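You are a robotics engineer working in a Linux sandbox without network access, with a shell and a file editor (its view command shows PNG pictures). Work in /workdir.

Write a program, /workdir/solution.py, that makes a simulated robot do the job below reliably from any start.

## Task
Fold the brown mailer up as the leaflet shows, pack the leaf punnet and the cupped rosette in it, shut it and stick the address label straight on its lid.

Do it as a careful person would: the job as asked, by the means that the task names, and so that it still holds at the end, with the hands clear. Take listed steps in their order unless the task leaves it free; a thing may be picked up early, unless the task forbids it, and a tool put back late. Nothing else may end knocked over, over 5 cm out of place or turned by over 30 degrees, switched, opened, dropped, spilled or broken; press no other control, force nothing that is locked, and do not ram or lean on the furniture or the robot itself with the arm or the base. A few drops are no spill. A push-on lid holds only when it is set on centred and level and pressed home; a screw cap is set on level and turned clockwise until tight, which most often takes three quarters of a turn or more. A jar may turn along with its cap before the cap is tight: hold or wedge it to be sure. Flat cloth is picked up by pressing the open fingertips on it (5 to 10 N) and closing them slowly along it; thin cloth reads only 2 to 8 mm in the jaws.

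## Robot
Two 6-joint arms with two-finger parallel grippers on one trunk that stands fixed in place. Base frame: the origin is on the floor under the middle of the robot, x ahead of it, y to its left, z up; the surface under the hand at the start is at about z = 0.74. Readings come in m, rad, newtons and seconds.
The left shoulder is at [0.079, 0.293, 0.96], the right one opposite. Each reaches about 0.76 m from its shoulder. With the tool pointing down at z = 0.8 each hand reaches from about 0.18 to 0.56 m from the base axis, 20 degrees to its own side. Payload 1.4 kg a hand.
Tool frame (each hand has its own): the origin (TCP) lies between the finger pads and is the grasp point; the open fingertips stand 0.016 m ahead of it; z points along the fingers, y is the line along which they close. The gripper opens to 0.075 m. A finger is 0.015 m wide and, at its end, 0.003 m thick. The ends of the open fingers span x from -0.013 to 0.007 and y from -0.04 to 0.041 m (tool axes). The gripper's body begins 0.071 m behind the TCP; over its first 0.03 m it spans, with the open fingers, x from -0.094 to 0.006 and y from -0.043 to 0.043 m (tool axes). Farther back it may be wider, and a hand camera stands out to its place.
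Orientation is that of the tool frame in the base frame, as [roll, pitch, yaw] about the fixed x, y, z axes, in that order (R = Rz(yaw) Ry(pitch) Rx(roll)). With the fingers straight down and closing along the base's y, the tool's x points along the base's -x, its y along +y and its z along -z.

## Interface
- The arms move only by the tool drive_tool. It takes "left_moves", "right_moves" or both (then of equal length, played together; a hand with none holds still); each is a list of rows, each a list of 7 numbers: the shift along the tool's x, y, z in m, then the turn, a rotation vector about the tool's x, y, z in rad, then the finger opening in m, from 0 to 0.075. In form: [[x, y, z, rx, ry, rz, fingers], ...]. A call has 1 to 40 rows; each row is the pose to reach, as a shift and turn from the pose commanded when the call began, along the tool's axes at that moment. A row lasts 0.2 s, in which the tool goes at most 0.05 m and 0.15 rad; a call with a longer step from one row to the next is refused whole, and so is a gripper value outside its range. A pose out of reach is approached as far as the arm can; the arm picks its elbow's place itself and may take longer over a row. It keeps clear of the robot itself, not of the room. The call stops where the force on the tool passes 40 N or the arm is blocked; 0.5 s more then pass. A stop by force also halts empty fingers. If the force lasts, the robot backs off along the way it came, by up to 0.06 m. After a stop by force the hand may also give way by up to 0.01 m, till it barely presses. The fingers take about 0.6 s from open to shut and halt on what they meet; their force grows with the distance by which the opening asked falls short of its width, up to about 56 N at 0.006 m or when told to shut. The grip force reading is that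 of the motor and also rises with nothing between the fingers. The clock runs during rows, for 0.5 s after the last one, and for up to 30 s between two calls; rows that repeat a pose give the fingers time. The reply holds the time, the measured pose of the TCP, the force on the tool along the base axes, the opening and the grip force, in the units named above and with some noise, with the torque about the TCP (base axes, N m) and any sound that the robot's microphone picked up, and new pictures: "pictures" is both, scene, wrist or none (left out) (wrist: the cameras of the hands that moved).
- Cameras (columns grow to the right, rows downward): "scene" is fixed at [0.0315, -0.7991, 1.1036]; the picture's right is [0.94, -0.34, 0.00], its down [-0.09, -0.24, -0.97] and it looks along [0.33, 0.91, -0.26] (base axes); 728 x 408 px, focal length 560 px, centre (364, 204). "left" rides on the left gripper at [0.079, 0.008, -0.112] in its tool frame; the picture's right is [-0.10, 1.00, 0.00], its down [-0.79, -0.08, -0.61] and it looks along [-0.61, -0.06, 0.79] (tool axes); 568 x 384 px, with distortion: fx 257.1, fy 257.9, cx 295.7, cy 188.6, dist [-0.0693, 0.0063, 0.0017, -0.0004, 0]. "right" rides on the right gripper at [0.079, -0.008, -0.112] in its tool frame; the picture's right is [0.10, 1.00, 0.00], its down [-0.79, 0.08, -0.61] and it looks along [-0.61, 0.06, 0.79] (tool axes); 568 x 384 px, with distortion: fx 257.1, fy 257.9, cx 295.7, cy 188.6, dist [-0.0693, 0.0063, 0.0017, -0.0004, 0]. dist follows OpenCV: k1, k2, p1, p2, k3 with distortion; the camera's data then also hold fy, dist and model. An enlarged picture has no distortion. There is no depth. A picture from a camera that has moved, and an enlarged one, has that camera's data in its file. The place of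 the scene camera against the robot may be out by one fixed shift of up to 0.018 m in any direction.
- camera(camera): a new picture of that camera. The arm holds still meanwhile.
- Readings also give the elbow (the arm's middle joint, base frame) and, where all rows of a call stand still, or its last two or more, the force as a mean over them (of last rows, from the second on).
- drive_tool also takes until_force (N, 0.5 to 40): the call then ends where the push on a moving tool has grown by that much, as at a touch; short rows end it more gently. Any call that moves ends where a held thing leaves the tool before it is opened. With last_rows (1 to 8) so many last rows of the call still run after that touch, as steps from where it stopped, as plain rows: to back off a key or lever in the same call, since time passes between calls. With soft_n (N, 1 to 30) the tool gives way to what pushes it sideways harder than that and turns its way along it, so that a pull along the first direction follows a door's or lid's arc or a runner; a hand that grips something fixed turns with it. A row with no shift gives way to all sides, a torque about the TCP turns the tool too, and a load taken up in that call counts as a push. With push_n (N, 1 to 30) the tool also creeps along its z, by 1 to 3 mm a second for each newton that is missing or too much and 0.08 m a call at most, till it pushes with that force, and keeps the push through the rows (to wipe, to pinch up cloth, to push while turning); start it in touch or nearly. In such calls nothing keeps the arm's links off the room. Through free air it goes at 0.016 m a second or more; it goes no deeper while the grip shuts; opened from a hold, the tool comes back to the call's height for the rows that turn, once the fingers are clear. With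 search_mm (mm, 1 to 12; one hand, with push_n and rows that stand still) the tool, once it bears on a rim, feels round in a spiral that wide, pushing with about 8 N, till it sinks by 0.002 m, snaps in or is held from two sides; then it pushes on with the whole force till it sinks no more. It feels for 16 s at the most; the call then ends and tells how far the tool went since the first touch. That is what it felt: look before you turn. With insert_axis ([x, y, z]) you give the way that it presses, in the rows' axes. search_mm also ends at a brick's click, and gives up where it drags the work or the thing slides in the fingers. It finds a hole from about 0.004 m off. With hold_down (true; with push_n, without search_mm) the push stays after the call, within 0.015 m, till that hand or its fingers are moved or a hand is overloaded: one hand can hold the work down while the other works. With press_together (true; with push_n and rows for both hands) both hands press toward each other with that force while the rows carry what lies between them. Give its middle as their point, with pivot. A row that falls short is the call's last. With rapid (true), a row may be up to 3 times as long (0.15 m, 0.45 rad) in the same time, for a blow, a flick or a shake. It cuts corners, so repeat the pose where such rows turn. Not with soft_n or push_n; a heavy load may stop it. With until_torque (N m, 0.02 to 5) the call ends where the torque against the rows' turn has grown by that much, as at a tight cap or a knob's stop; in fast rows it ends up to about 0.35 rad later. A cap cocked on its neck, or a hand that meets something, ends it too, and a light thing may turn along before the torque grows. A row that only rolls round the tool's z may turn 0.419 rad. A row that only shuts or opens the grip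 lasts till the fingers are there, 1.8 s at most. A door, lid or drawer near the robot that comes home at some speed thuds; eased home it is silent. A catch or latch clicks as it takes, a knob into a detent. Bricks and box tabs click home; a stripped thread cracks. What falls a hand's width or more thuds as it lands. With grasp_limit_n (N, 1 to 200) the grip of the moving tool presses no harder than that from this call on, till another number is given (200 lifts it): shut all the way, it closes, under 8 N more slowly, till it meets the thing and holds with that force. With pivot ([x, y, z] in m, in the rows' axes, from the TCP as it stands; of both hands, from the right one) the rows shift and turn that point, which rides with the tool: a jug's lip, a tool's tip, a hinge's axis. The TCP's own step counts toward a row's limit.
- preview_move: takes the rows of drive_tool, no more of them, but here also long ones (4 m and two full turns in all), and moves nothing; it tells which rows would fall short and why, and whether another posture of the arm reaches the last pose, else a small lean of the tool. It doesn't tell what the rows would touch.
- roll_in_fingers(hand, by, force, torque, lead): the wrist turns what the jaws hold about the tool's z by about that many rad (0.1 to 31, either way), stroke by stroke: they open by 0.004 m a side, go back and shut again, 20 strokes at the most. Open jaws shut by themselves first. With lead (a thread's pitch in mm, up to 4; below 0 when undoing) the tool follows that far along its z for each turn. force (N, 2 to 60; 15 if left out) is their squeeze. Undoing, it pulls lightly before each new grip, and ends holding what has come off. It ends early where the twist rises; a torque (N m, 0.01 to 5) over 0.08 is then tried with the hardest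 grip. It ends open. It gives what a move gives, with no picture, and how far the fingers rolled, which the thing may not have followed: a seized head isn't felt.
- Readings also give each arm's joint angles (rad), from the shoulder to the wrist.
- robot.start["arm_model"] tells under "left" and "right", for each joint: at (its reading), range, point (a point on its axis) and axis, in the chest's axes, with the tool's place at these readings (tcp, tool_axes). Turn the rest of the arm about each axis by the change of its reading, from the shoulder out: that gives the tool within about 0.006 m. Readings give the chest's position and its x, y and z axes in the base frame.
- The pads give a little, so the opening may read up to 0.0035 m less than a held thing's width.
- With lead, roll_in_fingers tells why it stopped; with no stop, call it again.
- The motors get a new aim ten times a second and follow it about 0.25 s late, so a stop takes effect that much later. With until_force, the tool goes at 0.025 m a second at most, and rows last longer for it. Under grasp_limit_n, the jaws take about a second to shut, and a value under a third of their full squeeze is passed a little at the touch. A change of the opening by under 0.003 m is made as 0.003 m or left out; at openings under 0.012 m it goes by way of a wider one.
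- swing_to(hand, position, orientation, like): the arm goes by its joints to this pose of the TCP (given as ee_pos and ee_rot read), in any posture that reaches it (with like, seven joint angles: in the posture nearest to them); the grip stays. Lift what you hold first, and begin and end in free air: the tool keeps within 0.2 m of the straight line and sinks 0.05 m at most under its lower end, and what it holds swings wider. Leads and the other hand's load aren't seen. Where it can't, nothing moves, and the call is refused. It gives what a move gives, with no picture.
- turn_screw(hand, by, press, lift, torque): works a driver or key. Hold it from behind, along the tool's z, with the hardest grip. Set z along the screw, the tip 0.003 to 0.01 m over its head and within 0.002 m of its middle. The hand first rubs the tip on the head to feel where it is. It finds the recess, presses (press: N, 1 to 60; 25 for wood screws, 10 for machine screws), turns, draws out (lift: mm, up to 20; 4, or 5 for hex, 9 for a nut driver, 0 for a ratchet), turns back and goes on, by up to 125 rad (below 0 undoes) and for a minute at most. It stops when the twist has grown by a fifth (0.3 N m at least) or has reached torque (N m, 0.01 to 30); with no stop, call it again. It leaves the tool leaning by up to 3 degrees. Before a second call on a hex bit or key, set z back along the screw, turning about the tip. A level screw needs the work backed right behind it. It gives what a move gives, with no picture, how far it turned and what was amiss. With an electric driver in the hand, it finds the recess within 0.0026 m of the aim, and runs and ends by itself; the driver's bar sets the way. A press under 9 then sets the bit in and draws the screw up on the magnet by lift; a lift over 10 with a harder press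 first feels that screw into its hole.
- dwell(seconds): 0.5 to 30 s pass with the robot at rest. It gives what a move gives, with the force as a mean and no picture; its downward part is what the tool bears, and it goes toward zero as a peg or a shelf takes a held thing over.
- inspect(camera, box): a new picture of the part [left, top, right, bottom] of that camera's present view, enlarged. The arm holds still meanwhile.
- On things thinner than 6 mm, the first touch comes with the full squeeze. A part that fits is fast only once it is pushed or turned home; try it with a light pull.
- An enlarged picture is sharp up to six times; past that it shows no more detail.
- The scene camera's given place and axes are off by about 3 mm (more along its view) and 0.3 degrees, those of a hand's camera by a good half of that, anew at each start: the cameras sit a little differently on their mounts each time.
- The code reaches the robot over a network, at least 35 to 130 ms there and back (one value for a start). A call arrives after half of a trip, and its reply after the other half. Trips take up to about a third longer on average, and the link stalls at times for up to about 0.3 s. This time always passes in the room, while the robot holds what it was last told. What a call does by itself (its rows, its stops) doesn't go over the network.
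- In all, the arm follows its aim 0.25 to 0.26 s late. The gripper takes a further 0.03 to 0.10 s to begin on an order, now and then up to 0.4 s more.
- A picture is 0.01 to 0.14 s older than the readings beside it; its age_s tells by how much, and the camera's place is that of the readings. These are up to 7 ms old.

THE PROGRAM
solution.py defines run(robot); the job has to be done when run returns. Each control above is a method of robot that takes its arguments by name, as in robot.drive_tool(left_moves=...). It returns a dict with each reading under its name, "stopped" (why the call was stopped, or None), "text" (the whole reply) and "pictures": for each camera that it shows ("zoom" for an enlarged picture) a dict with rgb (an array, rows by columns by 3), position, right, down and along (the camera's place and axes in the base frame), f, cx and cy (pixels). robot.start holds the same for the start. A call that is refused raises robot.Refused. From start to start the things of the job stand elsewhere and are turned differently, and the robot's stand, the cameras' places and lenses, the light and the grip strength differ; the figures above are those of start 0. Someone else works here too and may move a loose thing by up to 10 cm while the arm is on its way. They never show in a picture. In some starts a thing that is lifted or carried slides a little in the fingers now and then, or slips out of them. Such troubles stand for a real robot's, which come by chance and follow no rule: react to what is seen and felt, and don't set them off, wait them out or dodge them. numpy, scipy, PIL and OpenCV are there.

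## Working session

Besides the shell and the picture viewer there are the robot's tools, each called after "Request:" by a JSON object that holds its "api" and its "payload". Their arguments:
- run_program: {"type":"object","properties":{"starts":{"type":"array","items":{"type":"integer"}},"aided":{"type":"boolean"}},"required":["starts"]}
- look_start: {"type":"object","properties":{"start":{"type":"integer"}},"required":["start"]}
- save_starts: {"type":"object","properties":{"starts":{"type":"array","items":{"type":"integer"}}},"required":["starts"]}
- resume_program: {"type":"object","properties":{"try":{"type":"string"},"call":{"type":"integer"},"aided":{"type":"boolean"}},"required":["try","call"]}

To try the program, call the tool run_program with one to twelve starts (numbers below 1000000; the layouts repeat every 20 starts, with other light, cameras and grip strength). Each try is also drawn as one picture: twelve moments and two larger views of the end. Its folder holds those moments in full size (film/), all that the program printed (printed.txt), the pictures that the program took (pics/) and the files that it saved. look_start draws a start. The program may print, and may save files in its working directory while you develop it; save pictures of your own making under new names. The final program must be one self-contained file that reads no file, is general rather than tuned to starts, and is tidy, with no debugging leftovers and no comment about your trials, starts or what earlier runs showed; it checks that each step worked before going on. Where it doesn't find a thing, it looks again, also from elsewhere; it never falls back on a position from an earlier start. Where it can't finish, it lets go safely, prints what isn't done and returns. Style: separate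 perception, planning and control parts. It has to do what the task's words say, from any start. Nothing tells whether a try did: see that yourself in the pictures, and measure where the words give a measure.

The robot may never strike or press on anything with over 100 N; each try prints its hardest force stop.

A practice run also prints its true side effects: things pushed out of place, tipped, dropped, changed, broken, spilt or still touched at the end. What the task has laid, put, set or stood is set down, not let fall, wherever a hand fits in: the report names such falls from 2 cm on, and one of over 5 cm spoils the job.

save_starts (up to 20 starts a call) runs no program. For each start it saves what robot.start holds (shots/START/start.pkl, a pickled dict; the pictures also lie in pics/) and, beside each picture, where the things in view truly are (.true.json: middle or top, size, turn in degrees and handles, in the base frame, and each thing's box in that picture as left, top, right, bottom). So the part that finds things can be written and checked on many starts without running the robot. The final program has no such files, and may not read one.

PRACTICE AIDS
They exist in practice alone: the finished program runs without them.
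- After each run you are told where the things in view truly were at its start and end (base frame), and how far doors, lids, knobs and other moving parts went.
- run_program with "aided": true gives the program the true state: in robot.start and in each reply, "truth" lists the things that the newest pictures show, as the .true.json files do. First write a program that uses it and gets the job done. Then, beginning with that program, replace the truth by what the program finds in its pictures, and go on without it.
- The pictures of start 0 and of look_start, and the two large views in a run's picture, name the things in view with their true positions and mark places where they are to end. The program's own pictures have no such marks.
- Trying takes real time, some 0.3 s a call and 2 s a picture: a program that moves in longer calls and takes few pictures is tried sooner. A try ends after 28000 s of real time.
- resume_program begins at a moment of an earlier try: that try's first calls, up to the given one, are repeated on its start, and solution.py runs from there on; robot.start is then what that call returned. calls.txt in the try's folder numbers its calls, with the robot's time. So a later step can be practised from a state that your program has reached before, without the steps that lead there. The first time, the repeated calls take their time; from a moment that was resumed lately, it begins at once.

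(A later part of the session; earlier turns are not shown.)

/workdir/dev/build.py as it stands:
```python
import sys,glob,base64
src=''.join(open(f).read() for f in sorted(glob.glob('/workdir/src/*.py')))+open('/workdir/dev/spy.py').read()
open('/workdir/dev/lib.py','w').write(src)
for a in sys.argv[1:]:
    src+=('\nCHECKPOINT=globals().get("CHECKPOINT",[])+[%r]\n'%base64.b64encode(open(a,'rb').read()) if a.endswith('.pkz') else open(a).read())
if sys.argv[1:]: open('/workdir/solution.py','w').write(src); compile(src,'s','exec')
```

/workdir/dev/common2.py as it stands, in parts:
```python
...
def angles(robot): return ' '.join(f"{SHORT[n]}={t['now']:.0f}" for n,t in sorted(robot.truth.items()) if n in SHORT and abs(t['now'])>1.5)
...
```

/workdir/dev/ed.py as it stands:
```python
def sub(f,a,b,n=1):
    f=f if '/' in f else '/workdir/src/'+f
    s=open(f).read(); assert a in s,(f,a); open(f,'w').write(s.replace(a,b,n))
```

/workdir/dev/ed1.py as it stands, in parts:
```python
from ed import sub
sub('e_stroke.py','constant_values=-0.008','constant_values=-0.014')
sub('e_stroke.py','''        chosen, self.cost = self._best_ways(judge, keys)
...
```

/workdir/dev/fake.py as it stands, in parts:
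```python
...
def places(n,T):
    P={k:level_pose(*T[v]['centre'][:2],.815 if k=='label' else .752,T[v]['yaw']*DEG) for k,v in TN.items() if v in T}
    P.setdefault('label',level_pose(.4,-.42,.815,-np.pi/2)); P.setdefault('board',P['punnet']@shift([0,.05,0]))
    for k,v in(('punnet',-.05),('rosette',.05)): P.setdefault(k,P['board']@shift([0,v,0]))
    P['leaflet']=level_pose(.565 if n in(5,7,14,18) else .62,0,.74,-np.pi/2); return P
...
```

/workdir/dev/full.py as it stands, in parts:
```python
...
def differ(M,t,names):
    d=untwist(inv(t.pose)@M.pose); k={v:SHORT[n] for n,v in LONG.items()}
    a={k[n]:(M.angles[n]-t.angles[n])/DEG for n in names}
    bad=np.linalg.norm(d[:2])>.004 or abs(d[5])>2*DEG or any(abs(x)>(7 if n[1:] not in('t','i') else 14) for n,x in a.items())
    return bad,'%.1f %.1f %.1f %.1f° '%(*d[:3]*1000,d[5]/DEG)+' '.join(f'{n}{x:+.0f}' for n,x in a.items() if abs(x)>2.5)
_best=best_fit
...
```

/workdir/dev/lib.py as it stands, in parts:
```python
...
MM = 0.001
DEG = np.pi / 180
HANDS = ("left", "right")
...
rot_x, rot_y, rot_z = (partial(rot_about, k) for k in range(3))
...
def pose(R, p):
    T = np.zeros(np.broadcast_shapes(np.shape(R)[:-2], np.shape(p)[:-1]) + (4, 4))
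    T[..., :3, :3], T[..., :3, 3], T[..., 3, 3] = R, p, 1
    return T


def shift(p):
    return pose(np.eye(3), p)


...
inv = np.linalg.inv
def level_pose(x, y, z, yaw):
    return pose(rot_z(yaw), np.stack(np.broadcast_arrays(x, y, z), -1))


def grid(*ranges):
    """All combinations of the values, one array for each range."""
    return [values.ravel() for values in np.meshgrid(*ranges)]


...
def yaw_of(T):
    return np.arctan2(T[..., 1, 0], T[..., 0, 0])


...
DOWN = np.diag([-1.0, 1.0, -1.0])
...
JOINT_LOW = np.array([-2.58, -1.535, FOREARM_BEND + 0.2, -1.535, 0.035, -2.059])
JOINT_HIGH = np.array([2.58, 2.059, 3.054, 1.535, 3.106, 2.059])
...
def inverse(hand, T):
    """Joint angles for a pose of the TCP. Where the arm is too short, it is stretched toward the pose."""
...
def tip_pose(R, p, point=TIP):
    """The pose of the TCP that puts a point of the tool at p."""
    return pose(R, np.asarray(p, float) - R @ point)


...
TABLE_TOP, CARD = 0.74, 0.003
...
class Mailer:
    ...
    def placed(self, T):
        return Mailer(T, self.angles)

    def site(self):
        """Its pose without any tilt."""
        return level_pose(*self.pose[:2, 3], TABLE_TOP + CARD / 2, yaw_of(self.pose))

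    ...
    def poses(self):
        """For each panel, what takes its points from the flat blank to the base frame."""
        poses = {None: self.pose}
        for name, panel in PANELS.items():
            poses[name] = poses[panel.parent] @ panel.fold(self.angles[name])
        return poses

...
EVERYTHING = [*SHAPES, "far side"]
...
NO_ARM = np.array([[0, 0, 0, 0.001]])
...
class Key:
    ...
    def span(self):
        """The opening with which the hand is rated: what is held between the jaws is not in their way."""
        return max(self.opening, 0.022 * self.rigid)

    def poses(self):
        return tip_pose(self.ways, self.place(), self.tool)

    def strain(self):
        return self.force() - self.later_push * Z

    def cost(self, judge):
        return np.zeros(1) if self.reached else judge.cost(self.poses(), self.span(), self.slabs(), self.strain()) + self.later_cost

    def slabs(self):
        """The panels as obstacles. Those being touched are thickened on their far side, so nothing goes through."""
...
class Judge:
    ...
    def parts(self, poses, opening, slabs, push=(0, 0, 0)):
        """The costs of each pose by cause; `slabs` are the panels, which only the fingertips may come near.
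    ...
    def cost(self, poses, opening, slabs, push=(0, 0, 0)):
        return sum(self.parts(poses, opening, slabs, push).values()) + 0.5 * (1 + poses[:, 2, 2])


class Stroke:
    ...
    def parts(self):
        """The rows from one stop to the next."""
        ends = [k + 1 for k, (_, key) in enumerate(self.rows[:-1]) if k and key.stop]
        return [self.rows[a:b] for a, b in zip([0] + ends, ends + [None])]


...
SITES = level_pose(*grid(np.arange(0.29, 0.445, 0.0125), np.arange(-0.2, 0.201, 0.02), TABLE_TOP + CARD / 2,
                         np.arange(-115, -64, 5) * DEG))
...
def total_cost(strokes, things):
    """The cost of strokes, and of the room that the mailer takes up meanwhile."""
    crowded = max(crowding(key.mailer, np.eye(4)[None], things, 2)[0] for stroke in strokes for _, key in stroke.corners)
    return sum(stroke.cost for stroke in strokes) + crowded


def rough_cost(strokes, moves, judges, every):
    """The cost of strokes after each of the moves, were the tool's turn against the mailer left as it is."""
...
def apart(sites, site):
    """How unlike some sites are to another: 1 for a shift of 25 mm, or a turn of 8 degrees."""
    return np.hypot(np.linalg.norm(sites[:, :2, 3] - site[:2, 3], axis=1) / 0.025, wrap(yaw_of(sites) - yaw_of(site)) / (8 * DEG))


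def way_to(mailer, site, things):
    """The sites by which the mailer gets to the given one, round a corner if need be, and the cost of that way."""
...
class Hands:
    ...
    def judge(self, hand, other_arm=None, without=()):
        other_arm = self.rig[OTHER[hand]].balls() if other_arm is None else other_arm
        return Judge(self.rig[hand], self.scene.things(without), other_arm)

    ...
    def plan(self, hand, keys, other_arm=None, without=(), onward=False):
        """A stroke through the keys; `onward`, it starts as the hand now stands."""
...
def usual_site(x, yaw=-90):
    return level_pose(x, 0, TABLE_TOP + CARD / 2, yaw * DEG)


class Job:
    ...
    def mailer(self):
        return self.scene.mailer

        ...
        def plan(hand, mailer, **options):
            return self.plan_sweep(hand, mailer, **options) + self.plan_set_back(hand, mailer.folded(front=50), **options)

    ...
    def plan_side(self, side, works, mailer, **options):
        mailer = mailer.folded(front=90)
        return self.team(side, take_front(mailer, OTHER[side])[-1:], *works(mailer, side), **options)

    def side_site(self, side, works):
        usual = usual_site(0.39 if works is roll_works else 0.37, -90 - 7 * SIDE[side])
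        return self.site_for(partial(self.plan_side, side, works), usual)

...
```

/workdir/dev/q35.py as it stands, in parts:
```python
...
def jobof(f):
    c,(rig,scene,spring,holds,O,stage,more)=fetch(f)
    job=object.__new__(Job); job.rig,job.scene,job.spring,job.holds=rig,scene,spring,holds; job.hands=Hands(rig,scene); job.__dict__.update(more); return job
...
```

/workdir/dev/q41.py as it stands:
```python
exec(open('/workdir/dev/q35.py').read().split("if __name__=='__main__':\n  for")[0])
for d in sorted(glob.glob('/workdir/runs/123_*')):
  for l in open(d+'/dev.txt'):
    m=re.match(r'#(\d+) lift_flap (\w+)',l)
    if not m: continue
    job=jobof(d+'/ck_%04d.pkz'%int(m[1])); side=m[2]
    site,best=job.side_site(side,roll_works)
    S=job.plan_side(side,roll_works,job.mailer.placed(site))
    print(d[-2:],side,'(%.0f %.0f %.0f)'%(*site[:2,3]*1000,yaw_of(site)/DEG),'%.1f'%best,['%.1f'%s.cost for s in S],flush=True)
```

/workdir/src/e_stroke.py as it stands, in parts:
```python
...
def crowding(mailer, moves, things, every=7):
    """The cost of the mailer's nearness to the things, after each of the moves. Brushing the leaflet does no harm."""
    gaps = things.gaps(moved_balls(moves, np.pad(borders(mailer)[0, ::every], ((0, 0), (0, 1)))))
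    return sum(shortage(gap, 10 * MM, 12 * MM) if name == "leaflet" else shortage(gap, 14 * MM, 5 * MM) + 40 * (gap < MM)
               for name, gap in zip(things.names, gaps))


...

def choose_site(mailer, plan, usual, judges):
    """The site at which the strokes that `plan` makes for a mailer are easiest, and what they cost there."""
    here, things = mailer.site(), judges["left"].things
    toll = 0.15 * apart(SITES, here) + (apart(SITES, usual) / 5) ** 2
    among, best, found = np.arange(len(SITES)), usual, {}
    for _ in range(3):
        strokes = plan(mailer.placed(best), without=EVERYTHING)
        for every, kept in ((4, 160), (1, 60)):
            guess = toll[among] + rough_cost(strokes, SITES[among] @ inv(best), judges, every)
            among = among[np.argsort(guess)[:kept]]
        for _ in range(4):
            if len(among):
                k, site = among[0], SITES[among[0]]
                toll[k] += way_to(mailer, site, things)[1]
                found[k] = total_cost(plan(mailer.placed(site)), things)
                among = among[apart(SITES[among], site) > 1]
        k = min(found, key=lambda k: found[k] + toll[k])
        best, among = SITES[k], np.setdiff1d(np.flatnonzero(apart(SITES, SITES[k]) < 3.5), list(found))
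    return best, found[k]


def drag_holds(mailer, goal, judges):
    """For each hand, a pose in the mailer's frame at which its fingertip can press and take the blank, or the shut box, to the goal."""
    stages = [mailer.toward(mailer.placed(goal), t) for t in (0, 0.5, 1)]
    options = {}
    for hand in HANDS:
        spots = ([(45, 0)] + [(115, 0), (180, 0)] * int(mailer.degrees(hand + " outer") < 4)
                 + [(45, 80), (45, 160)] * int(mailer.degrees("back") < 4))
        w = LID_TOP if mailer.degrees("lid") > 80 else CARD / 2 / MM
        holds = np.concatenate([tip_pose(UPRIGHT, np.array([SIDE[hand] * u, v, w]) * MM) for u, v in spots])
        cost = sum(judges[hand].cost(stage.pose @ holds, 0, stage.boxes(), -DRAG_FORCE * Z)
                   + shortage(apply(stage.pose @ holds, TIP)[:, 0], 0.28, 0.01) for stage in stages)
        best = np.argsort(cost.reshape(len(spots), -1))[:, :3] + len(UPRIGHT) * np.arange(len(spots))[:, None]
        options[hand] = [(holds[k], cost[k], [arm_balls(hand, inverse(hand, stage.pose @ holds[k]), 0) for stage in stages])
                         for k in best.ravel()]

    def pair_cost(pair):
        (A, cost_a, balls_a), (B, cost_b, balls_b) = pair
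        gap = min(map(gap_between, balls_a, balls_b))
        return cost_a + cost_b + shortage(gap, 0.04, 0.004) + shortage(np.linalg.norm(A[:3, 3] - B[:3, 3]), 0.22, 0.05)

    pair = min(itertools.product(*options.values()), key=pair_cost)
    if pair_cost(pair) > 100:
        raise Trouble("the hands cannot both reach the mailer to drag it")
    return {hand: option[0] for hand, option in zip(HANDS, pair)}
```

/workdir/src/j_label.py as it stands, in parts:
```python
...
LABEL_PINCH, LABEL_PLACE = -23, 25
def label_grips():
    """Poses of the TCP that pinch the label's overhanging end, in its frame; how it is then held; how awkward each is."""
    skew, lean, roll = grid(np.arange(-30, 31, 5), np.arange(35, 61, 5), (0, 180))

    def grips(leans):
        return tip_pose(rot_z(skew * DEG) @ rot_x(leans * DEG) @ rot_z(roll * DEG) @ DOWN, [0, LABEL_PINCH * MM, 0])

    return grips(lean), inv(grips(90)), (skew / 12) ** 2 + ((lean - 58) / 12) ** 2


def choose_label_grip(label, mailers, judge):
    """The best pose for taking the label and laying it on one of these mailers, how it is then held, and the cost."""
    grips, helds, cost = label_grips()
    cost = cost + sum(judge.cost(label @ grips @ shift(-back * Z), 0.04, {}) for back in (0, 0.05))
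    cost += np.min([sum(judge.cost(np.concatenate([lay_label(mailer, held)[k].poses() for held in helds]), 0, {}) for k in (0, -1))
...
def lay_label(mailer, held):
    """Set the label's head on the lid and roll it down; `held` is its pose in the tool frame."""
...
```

```bash
cd /workdir/dev; python3 build.py; cat > q49.py <<'EOF'
exec(open('/workdir/dev/q35.py').read().split("if __name__=='__main__':\n  for")[0])
import time
job=jobof('/workdir/runs/123_start67/ck_0232.pkz')
side='right'; works=roll_works
print(job.mailer.pose[:3,3], yaw_of(job.mailer.pose)/DEG, {k:round(v/DEG) for k,v in job.mailer.angles.items()})
for n,T in job.scene.places.items(): print(n,(T[:3,3]*1000).round(),round(yaw_of(T)/DEG))
t=time.time(); site,best=job.side_site(side,works); print((site[:2,3]*1000).round(),yaw_of(site)/DEG,best,time.time()-t)
things=job.hands.judge('left').things
for x,y,a in((378,20,-75),(390,-200,-85),(390,-160,-85),(390,-140,-85),(390,-120,-85),(390,-180,-80),(390,-180,-90),(378,-200,-85),(403,-200,-85),(440,-100,-100)):
    s=level_pose(x*MM,y*MM,TABLE_TOP+CARD/2,a*DEG)
    S=job.plan_side(side,works,job.mailer.placed(s))
    print(x,y,a,['%.1f'%k.cost for k in S],'total %.1f'%total_cost(S,things),'way %.1f'%way_to(job.mailer,s,things)[1])
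EOF
python3 q49.py; grep -n "def roll_works" -A12 ../src/g_folds.py
```

```text
[ 0.33 -0.15  0.74] -83.42519085123529 {'base': 0, 'front': 89, 'back': 85, 'lid': 7, 'tuck': -1, 'left outer': 0, 'left top': 0, 'left inner': 0, 'left front ear': 0, 'left back ear': -1, 'left wing': -1, 'right outer': 1, 'right top': 0, 'right inner': 0, 'right front ear': 96, 'right back ear': 94, 'right wing': -1}
leaflet [581. -91. 740.] -96
rosette [467.  83. 752.] -80
punnet [480. 183. 752.] 172
label [ 297. -485.  815.] -105
board [476. 134. 752.] 172
[ 440. -100.] -90.0 59.022204997212285 16.506627082824707
378 20 -75 ['0.3', '2.7', '4.5', '7.6'] total 65.0 way 0.0
390 -200 -85 ['0.3', '29.5', '1.1', '27.1'] total 58.0 way 0.2
390 -160 -85 ['0.3', '12.2', '1.1', '23.5'] total 85.9 way 0.0
390 -140 -85 ['0.3', '7.7', '1.2', '22.8'] total 80.7 way 0.0
390 -120 -85 ['0.3', '4.7', '1.2', '21.9'] total 76.9 way -0.0
390 -180 -80 ['0.3', '14.5', '1.5', '13.5'] total 78.4 way 0.0
390 -180 -90 ['0.3', '16.5', '0.6', '48.5'] total 114.6 way -0.0
378 -200 -85 ['0.9', '33.1', '0.6', '52.2'] total 86.8 way 0.0
403 -200 -85 ['0.3', '25.8', '1.9', '14.6'] total 42.6 way 0.2
440 -100 -100 ['0.7', '3.9', '0.9', '3.2'] total 57.7 way 0.1
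250:def roll_works(mailer, side):
251-    """The strokes that a side still needs once its ears are in."""
252-    ears = [f"{side} {wall} ear" for wall in WALLS]
253-    mailer = mailer.folded(**{ear: max(mailer.degrees(ear), 90) for ear in ears})
254-    if not curled(mailer, side):
255-        return [curl_flap(mailer, side), *roll_works(mailer.folded(**dict(zip(side_parts(side), CURL))), side)]
256-    if back_is_free(mailer):
257-        return [nudge_back(mailer, side), roll_side(mailer.folded(back=88), side)]
258-    return [roll_side(mailer, side)]
259-
260-
261-def press_ridge(mailer, side, force):
262-    """Leave the side wall and press its ridge home."""
```

```bash
cd /workdir/dev; cat >> q49.py <<'EOF'
def breakdown(job,S):
    j=job.hands.judge(S.hand,NO_ARM)
    for T,key in S.corners:
        p=j.parts(T[None],key.span(),key.slabs(),key.strain()); print('   ',{k:round(float(v[0]),1) for k,v in p.items() if v[0]>0.5})
s=level_pose(0.403,-0.2,TABLE_TOP+CARD/2,-85*DEG)
for S in job.plan_side(side,works,job.mailer.placed(s))[1:]:
    print(S.cost); breakdown(job,S)
for x in (340,353,365):
  for y,a in((20,-75),(60,-75),(0,-70),(-40,-70),(-80,-70),(60,-65)):
    s=level_pose(x*MM,y*MM,TABLE_TOP+CARD/2,a*DEG)
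    S=job.plan_side(side,works,job.mailer.placed(s))
    print(x,y,a,['%.1f'%k.cost for k in S],'total %.1f'%total_cost(S,things),'way %.1f'%way_to(job.mailer,s,things)[1])
EOF
python3 q49.py | tail -n +18; grep -n "class Blocks" -A32 ../src/b_body.py ../src/a_geom.py
```

```text
25.766206855803496
    {'right inner': 3.4, 'feeder': 3.7}
    {'right inner': 6.3, 'feeder': 0.8}
    {'right inner': 3.9}
    {}
    {}
    {}
    {}
    {}
    {}
    {}
    {}
    {}
1.8658899710548686
    {}
    {'tuck': 0.8}
    {}
    {}
    {}
    {}
14.560719884501605
    {'feeder': 0.9}
    {}
    {}
    {}
    {}
    {}
    {}
    {}
    {'lid': 4.2, 'right wing': 3.5, 'command': 1.4}
340 20 -75 ['14.0', '2.7', '1.7', '109.4'] total 130.7 way 0.0
340 60 -75 ['21.4', '2.7', '2.1', '111.4'] total 186.2 way 0.0
340 0 -70 ['29.2', '2.7', '2.4', '49.1'] total 83.8 way 0.0
340 -40 -70 ['3.3', '2.8', '1.9', '49.3'] total 57.3 way 0.0
340 -80 -70 ['2.7', '2.9', '0.9', '49.8'] total 56.3 way 0.0
340 60 -65 ['392.6', '2.7', '9.9', '17.3'] total 472.4 way 0.0
353 20 -75 ['2.2', '2.7', '2.2', '50.7'] total 107.6 way 0.0
353 60 -75 ['4.4', '2.7', '2.6', '49.8'] total 109.2 way 0.0
353 0 -70 ['6.1', '2.7', '3.3', '20.5'] total 38.8 way -0.0
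353 -40 -70 ['0.9', '2.8', '2.8', '22.7'] total 29.3 way 0.0
353 -80 -70 ['0.2', '2.9', '1.9', '23.6'] total 28.6 way -0.0
353 60 -65 ['124.8', '2.7', '16.8', '6.3'] total 200.4 way 0.0
365 20 -75 ['1.3', '2.7', '2.7', '18.9'] total 75.4 way 0.0
365 60 -75 ['1.8', '2.6', '4.3', '17.1'] total 75.7 way 0.0
365 0 -70 ['1.9', '2.7', '5.3', '9.7'] total 69.4 way 0.0
365 -40 -70 ['0.4', '2.7', '4.0', '12.2'] total 23.3 way 0.0
365 -80 -70 ['0.2', '2.9', '3.4', '13.1'] total 19.7 way 0.0
365 60 -65 ['26.6', '2.7', '24.7', '2.9'] total 106.7 way 0.0
../src/b_body.py:82:class Blocks:
../src/b_body.py-83-    """Obstacles by name, each a pose and a slab."""
../src/b_body.py-84-
../src/b_body.py-85-    def __init__(self, slabs):
../src/b_body.py-86-        self.names = list(slabs)
../src/b_body.py-87-        self.planes = [(slab.planes @ inv(T)).astype(np.float32) for T, slab in slabs.values()]
../src/b_body.py-88-        self.half = [np.float32(slab.thickness / 2) for _, slab in slabs.values()]
../src/b_body.py-89-
../src/b_body.py-90-    def distances(self, balls):
../src/b_body.py-91-        """The distance of each ball (columns) from each obstacle (rows)."""
../src/b_body.py-92-        centres, radii = np.c_[balls[:, :3], np.ones(len(balls))].T.astype(np.float32), balls[:, 3].astype(np.float32)
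../src/b_body.py-93-        rows = []
../src/b_body.py-94-        for planes, half in zip(self.planes, self.half):
../src/b_body.py-95-            heights = planes @ centres
../src/b_body.py-96-            beside, above = heights[1:].max(0), np.abs(heights[0]) - half
../src/b_body.py-97-            outside = np.sqrt(np.maximum(beside, 0) ** 2 + np.maximum(above, 0) ** 2)
../src/b_body.py-98-            rows.append(outside + np.minimum(np.maximum(beside, above), 0) - radii)
../src/b_body.py-99-        return np.array(rows)
../src/b_body.py-100-
../src/b_body.py-101-    def gaps(self, balls):
../src/b_body.py-102-        """The least distance of each obstacle from a set of balls, or from each of several sets."""
../src/b_body.py-103-        return self.distances(balls.reshape(-1, 4)).reshape(-1, *balls.shape[:-1]).min(-1)
../src/b_body.py-104-
../src/b_body.py-105-    def cover(self, eye, points):
../src/b_body.py-106-        """Which points are hidden from the eye."""
../src/b_body.py-107-        rays, hidden = (points - eye).T.astype(np.float32), np.zeros(len(points), bool)
../src/b_body.py-108-        for planes, half in zip(self.planes, self.half):
../src/b_body.py-109-            planes = np.vstack([planes[0] * sign - [0, 0, 0, half] for sign in (1, -1)] + [planes[1:]])
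../src/b_body.py-110-            closing = planes[:, :3] @ rays
../src/b_body.py-111-            at = -(planes @ [*eye, 1])[:, None] / np.where(closing == 0, 1e-9, closing)
../src/b_body.py-112-            hidden |= np.where(closing < 0, at, 0).max(0) < np.where(closing < 0, 1, at).min(0, initial=1)
../src/b_body.py-113-        return hidden
../src/b_body.py-114-
```

```bash
cd /workdir/dev; cat > q50.py <<'EOF'
exec(open('/workdir/dev/q35.py').read().split("if __name__=='__main__':\n  for")[0])
job=jobof('/workdir/runs/123_start67/ck_0232.pkz')
side='right'; works=roll_works
mailer=job.mailer; plan=partial(job.plan_side,side,works); usual=usual_site(0.39,-83); judges={h:job.hands.judge(h,NO_ARM) for h in HANDS}
here, things = mailer.site(), judges["left"].things
toll = 0.15 * apart(SITES, here) + (apart(SITES, usual) / 5) ** 2
among, best, found = np.arange(len(SITES)), usual, {}
f=lambda s:'(%.0f %.0f %.0f)'%(*s[:2,3]*1000,yaw_of(s)/DEG)
kk=apart(SITES,level_pose(.365,-.08,0,-70*DEG)).argmin()
for _ in range(3):
    strokes = plan(mailer.placed(best), without=EVERYTHING)
    for S in strokes: print(S.hand,len(S.corners),[round(float(rough_cost([S],SITES[[kk]]@inv(best),judges,e)[0]),1) for e in (4,1)])
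    for every, kept in ((4, 160), (1, 60)):
        guess = toll[among] + rough_cost(strokes, SITES[among] @ inv(best), judges, every)
        print(every,[f(SITES[among[i]])+'%.0f'%guess[i] for i in np.argsort(guess)[:6]],guess[among==kk])
        among = among[np.argsort(guess)[:kept]]
    for _ in range(4):
        if len(among):
            k, site = among[0], SITES[among[0]]
            toll[k] += way_to(mailer, site, things)[1]
            found[k] = total_cost(plan(mailer.placed(site)), things); print('  ',f(site),found[k],toll[k])
            among = among[apart(SITES[among], site) > 1]
    k = min(found, key=lambda k: found[k] + toll[k])
    best, among = SITES[k], np.setdiff1d(np.flatnonzero(apart(SITES, SITES[k]) < 3.5), list(found))
EOF
python3 q50.py
```

```text
left 1 [10.2, 10.2]
right 12 [0.1, 0.2]
right 6 [1.2, 0.9]
right 9 [14.5, 9.1]
4 ['(378 -100 -70)8', '(378 -120 -70)8', '(440 -200 -100)8', '(378 -140 -70)8', '(390 -140 -75)9', '(440 -200 -95)10'] [27.12]
1 ['(378 -100 -70)7', '(390 -120 -70)10', '(390 -140 -70)11', '(390 -160 -70)15', '(378 -80 -70)16', '(378 -120 -65)18'] [21.46]
   (378 -100 -70) 13.45409235601687 1.2418507091024582
   (390 -140 -70) 12.81209460126822 1.8154126615567285
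   (378 -120 -65) 10.734442569363132 1.6220021997347995
   (378 -60 -70) 61.1415788650633 1.0029292591863759
left 1 [0.3, 0.3]
right 12 [0.2, 0.2]
right 6 [1.4, 1.0]
right 9 [14.5, 9.1]
4 ['(378 -160 -65)4', '(378 -140 -65)4', '(390 -160 -70)4', '(378 -100 -65)5', '(390 -160 -65)5', '(365 -140 -65)5'] [17.51]
1 ['(378 -100 -65)5', '(365 -80 -65)5', '(365 -100 -65)5', '(390 -120 -65)7', '(365 -60 -65)7', '(390 -140 -65)7'] [11.76]
   (378 -100 -65) 12.10857490148635 1.3932424888785442
   (365 -60 -65) 13.98270539872719 1.142145812218982
   (390 -140 -65) 12.247727321784144 1.970090920987969
   (415 -180 -65) 20.008423249791804 2.974998817073855
left 1 [0.3, 0.3]
right 12 [0.2, 0.2]
right 6 [1.4, 1.0]
right 9 [14.5, 9.1]
4 ['(378 -160 -65)4', '(378 -140 -65)4', '(390 -160 -70)4', '(390 -160 -65)5', '(365 -140 -65)5', '(365 -160 -65)5'] [17.51]
1 ['(365 -80 -65)5', '(365 -100 -65)5', '(390 -120 -65)7', '(378 -80 -65)7', '(403 -140 -65)7', '(390 -100 -65)8'] [11.76]
   (365 -80 -65) 12.394280310885602 1.2316999261560848
   (390 -120 -65) 13.838611267999822 1.6616116781587036
   (403 -160 -65) 15.317840907334503 2.424250927672489
   (365 -40 -65) 17.721910040014727 1.1121312819125349
```

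```bash
cd /workdir/dev; sed -i 's/usual_site(0.39,-83)/usual_site(0.39,-97)/' q50.py; python3 q50.py
```

```text
left 1 [437.1, 437.1]
right 12 [0.2, 0.3]
right 6 [174.4, 140.2]
right 9 [7.4, 4.7]
4 ['(428 -200 -110)10', '(440 -200 -115)11', '(428 -200 -115)11', '(440 -200 -110)12', '(415 -200 -110)18', '(415 -200 -115)143'] [620.6]
1 ['(415 -60 -100)202', '(403 60 -100)202', '(415 60 -100)203', '(415 80 -105)203', '(403 80 -100)203', '(403 80 -105)204'] []
   (415 -60 -100) 75.27843975768371 1.082934275675864
   (403 60 -100) 139.4047975760661 1.6077355522672032
   (415 80 -105) 131.51884117780577 2.00888918724939
   (403 40 -95) 125.0399418664468 1.8882281546610509
left 1 [10.2, 10.2]
right 12 [0.2, 0.2]
right 6 [5.9, 4.7]
right 9 [136.9, 84.9]
4 ['(428 -100 -100)180', '(428 -80 -105)182', '(440 -100 -100)182', '(440 -100 -105)182', '(428 -100 -95)182', '(428 -120 -100)183'] []
1 ['(428 -80 -110)186', '(428 -100 -115)193', '(428 -60 -105)193', '(428 -60 -100)194', '(440 -60 -105)194', '(440 -60 -100)194'] []
   (428 -80 -110) 67.78865698961958 1.485830939610575
   (428 -100 -115) 62.26323476075344 1.859781281063133
   (428 -60 -105) 66.43250979433094 1.2563814187450006
   (390 -20 -80) 69.9516252065941 1.0626487244264056
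left 1 [0.4, 0.4]
right 12 [3.4, 106.8]
right 6 [7.2, 5.6]
right 9 [14.5, 9.1]
4 ['(440 -180 -115)177', '(440 -160 -110)181', '(440 -160 -105)181', '(440 -80 -110)182', '(440 -180 -105)182', '(440 -160 -115)182'] []
1 ['(428 -20 -105)199', '(440 -20 -105)200', '(440 -60 -95)207', '(428 -60 -95)213', '(415 -20 -105)213', '(440 -100 -90)274'] []
   (428 -20 -105) 65.81902232497276 1.7048104952382022
   (440 -60 -95) 68.8997900480225 1.2772705804468976
   (440 -100 -90) 59.022204997212285 1.5756752883036445
   (440 -40 -100) 63.779104151470534 1.7228752175873603
```

```bash
cd /workdir/dev; python3 - <<'EOF'
from ed import sub
s=open('/workdir/src/e_stroke.py').read()
a=s.index('def choose_site'); b=s.index('def drag_holds')
new='''def choose_site(mailer, plan, usual, judges):
    """The site at which the strokes that `plan` makes for a mailer are easiest, and what they cost there."""
    things, found = judges["left"].things, {}
    toll = 0.15 * apart(SITES, mailer.site()) + (apart(SITES, usual) / 5) ** 2

    def search(model, admitted):
        """Rate the sites that look best for the strokes as they are made at a model site; tell the best one so far."""
        strokes, among = plan(mailer.placed(model), without=EVERYTHING), np.setdiff1d(np.flatnonzero(admitted), list(found))
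        for every, kept in ((4, 160), (1, 60)):
            guess = toll[among] + rough_cost(strokes, SITES[among] @ inv(model), judges, every)
            among = among[np.argsort(guess)[:kept]]
        for _ in range(4):
            if len(among):
                k, site = among[0], SITES[among[0]]
                toll[k] += way_to(mailer, site, things)[1]
                found[k] = total_cost(plan(mailer.placed(site)), things)
                among = among[apart(SITES[among], site) > 1]
        return min(found, key=lambda k: found[k] + toll[k])

    best = search(usual, np.ones(len(SITES)))
    if found[best] + toll[best] > 20:
        for yaw in np.array([-73, -107]) * DEG:
            best = search(level_pose(*usual[:3, 3], yaw), abs(yaw_of(SITES) - yaw) < 10 * DEG)
    for _ in range(2):
        best = search(SITES[best], apart(SITES, SITES[best]) < 3.5)
    return SITES[best], found[best]


'''
open('/workdir/src/e_stroke.py','w').write(s[:a]+new+s[b:])
sub('e_stroke.py','+ 40 * (gap < MM)','+ 60 * (gap < MM)')
EOF
python3 build.py; python3 q49.py | sed -n 7p; sed -i "s/lift_flap/(?:lift_flap|curl)/" q41.py; time python3 q41.py
```

```text
[ 378. -100.] -65.0 12.10857490148635 27.100921154022217
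60 left (428 -0 -75) 7.5 ['0.3', '3.0', '0.6', '3.6']
60 right (428 40 -65) 12.1 ['3.5', '2.8', '5.8']
61 right (440 -20 -105) 7.3 ['0.2', '3.1', '0.7', '3.3']
61 left (440 -100 -110) 6.5 ['0.3', '2.4', '3.9']
62 right (428 20 -100) 7.3 ['0.2', '3.1', '0.7', '3.2']
63 left (428 -60 -70) 8.0 ['0.4', '3.8', '0.8', '3.1']
63 right (428 40 -95) 6.3 ['0.3', '3.0', '3.0']
64 left (428 -140 -75) 10.0 ['0.4', '4.4', '1.5', '3.6']
64 right (428 -20 -80) 6.8 ['0.3', '2.8', '3.7']
64 right (428 -20 -80) 6.7 ['0.3', '2.8', '3.6']
65 left (428 -40 -70) 8.0 ['0.3', '4.0', '0.7', '3.0']
65 right (440 40 -75) 6.0 ['0.3', '2.8', '2.9']
66 left (428 -120 -75) 10.4 ['0.4', '4.1', '0.8', '5.1']
66 right (415 -0 -75) 10.7 ['0.3', '2.9', '7.6']
67 right (378 -100 -65) 12.1 ['0.2', '2.9', '6.1', '3.0']
67 left (390 -200 -90) 13.2 ['0.7', '3.8', '8.8']
68 left (415 20 -80) 6.7 ['0.4', '2.7', '0.8', '2.9']
68 right (403 140 -85) 6.7 ['0.3', '2.9', '3.6']
69 left (428 -60 -70) 11.6 ['0.4', '4.1', '0.4', '6.6']
70 right (428 -0 -110) 7.4 ['0.3', '3.6', '0.6', '2.9']
71 left (440 100 -70) 6.9 ['0.3', '2.8', '0.5', '3.4']
real	5m42.190s
user	10m30.871s
sys	0m2.816s
```

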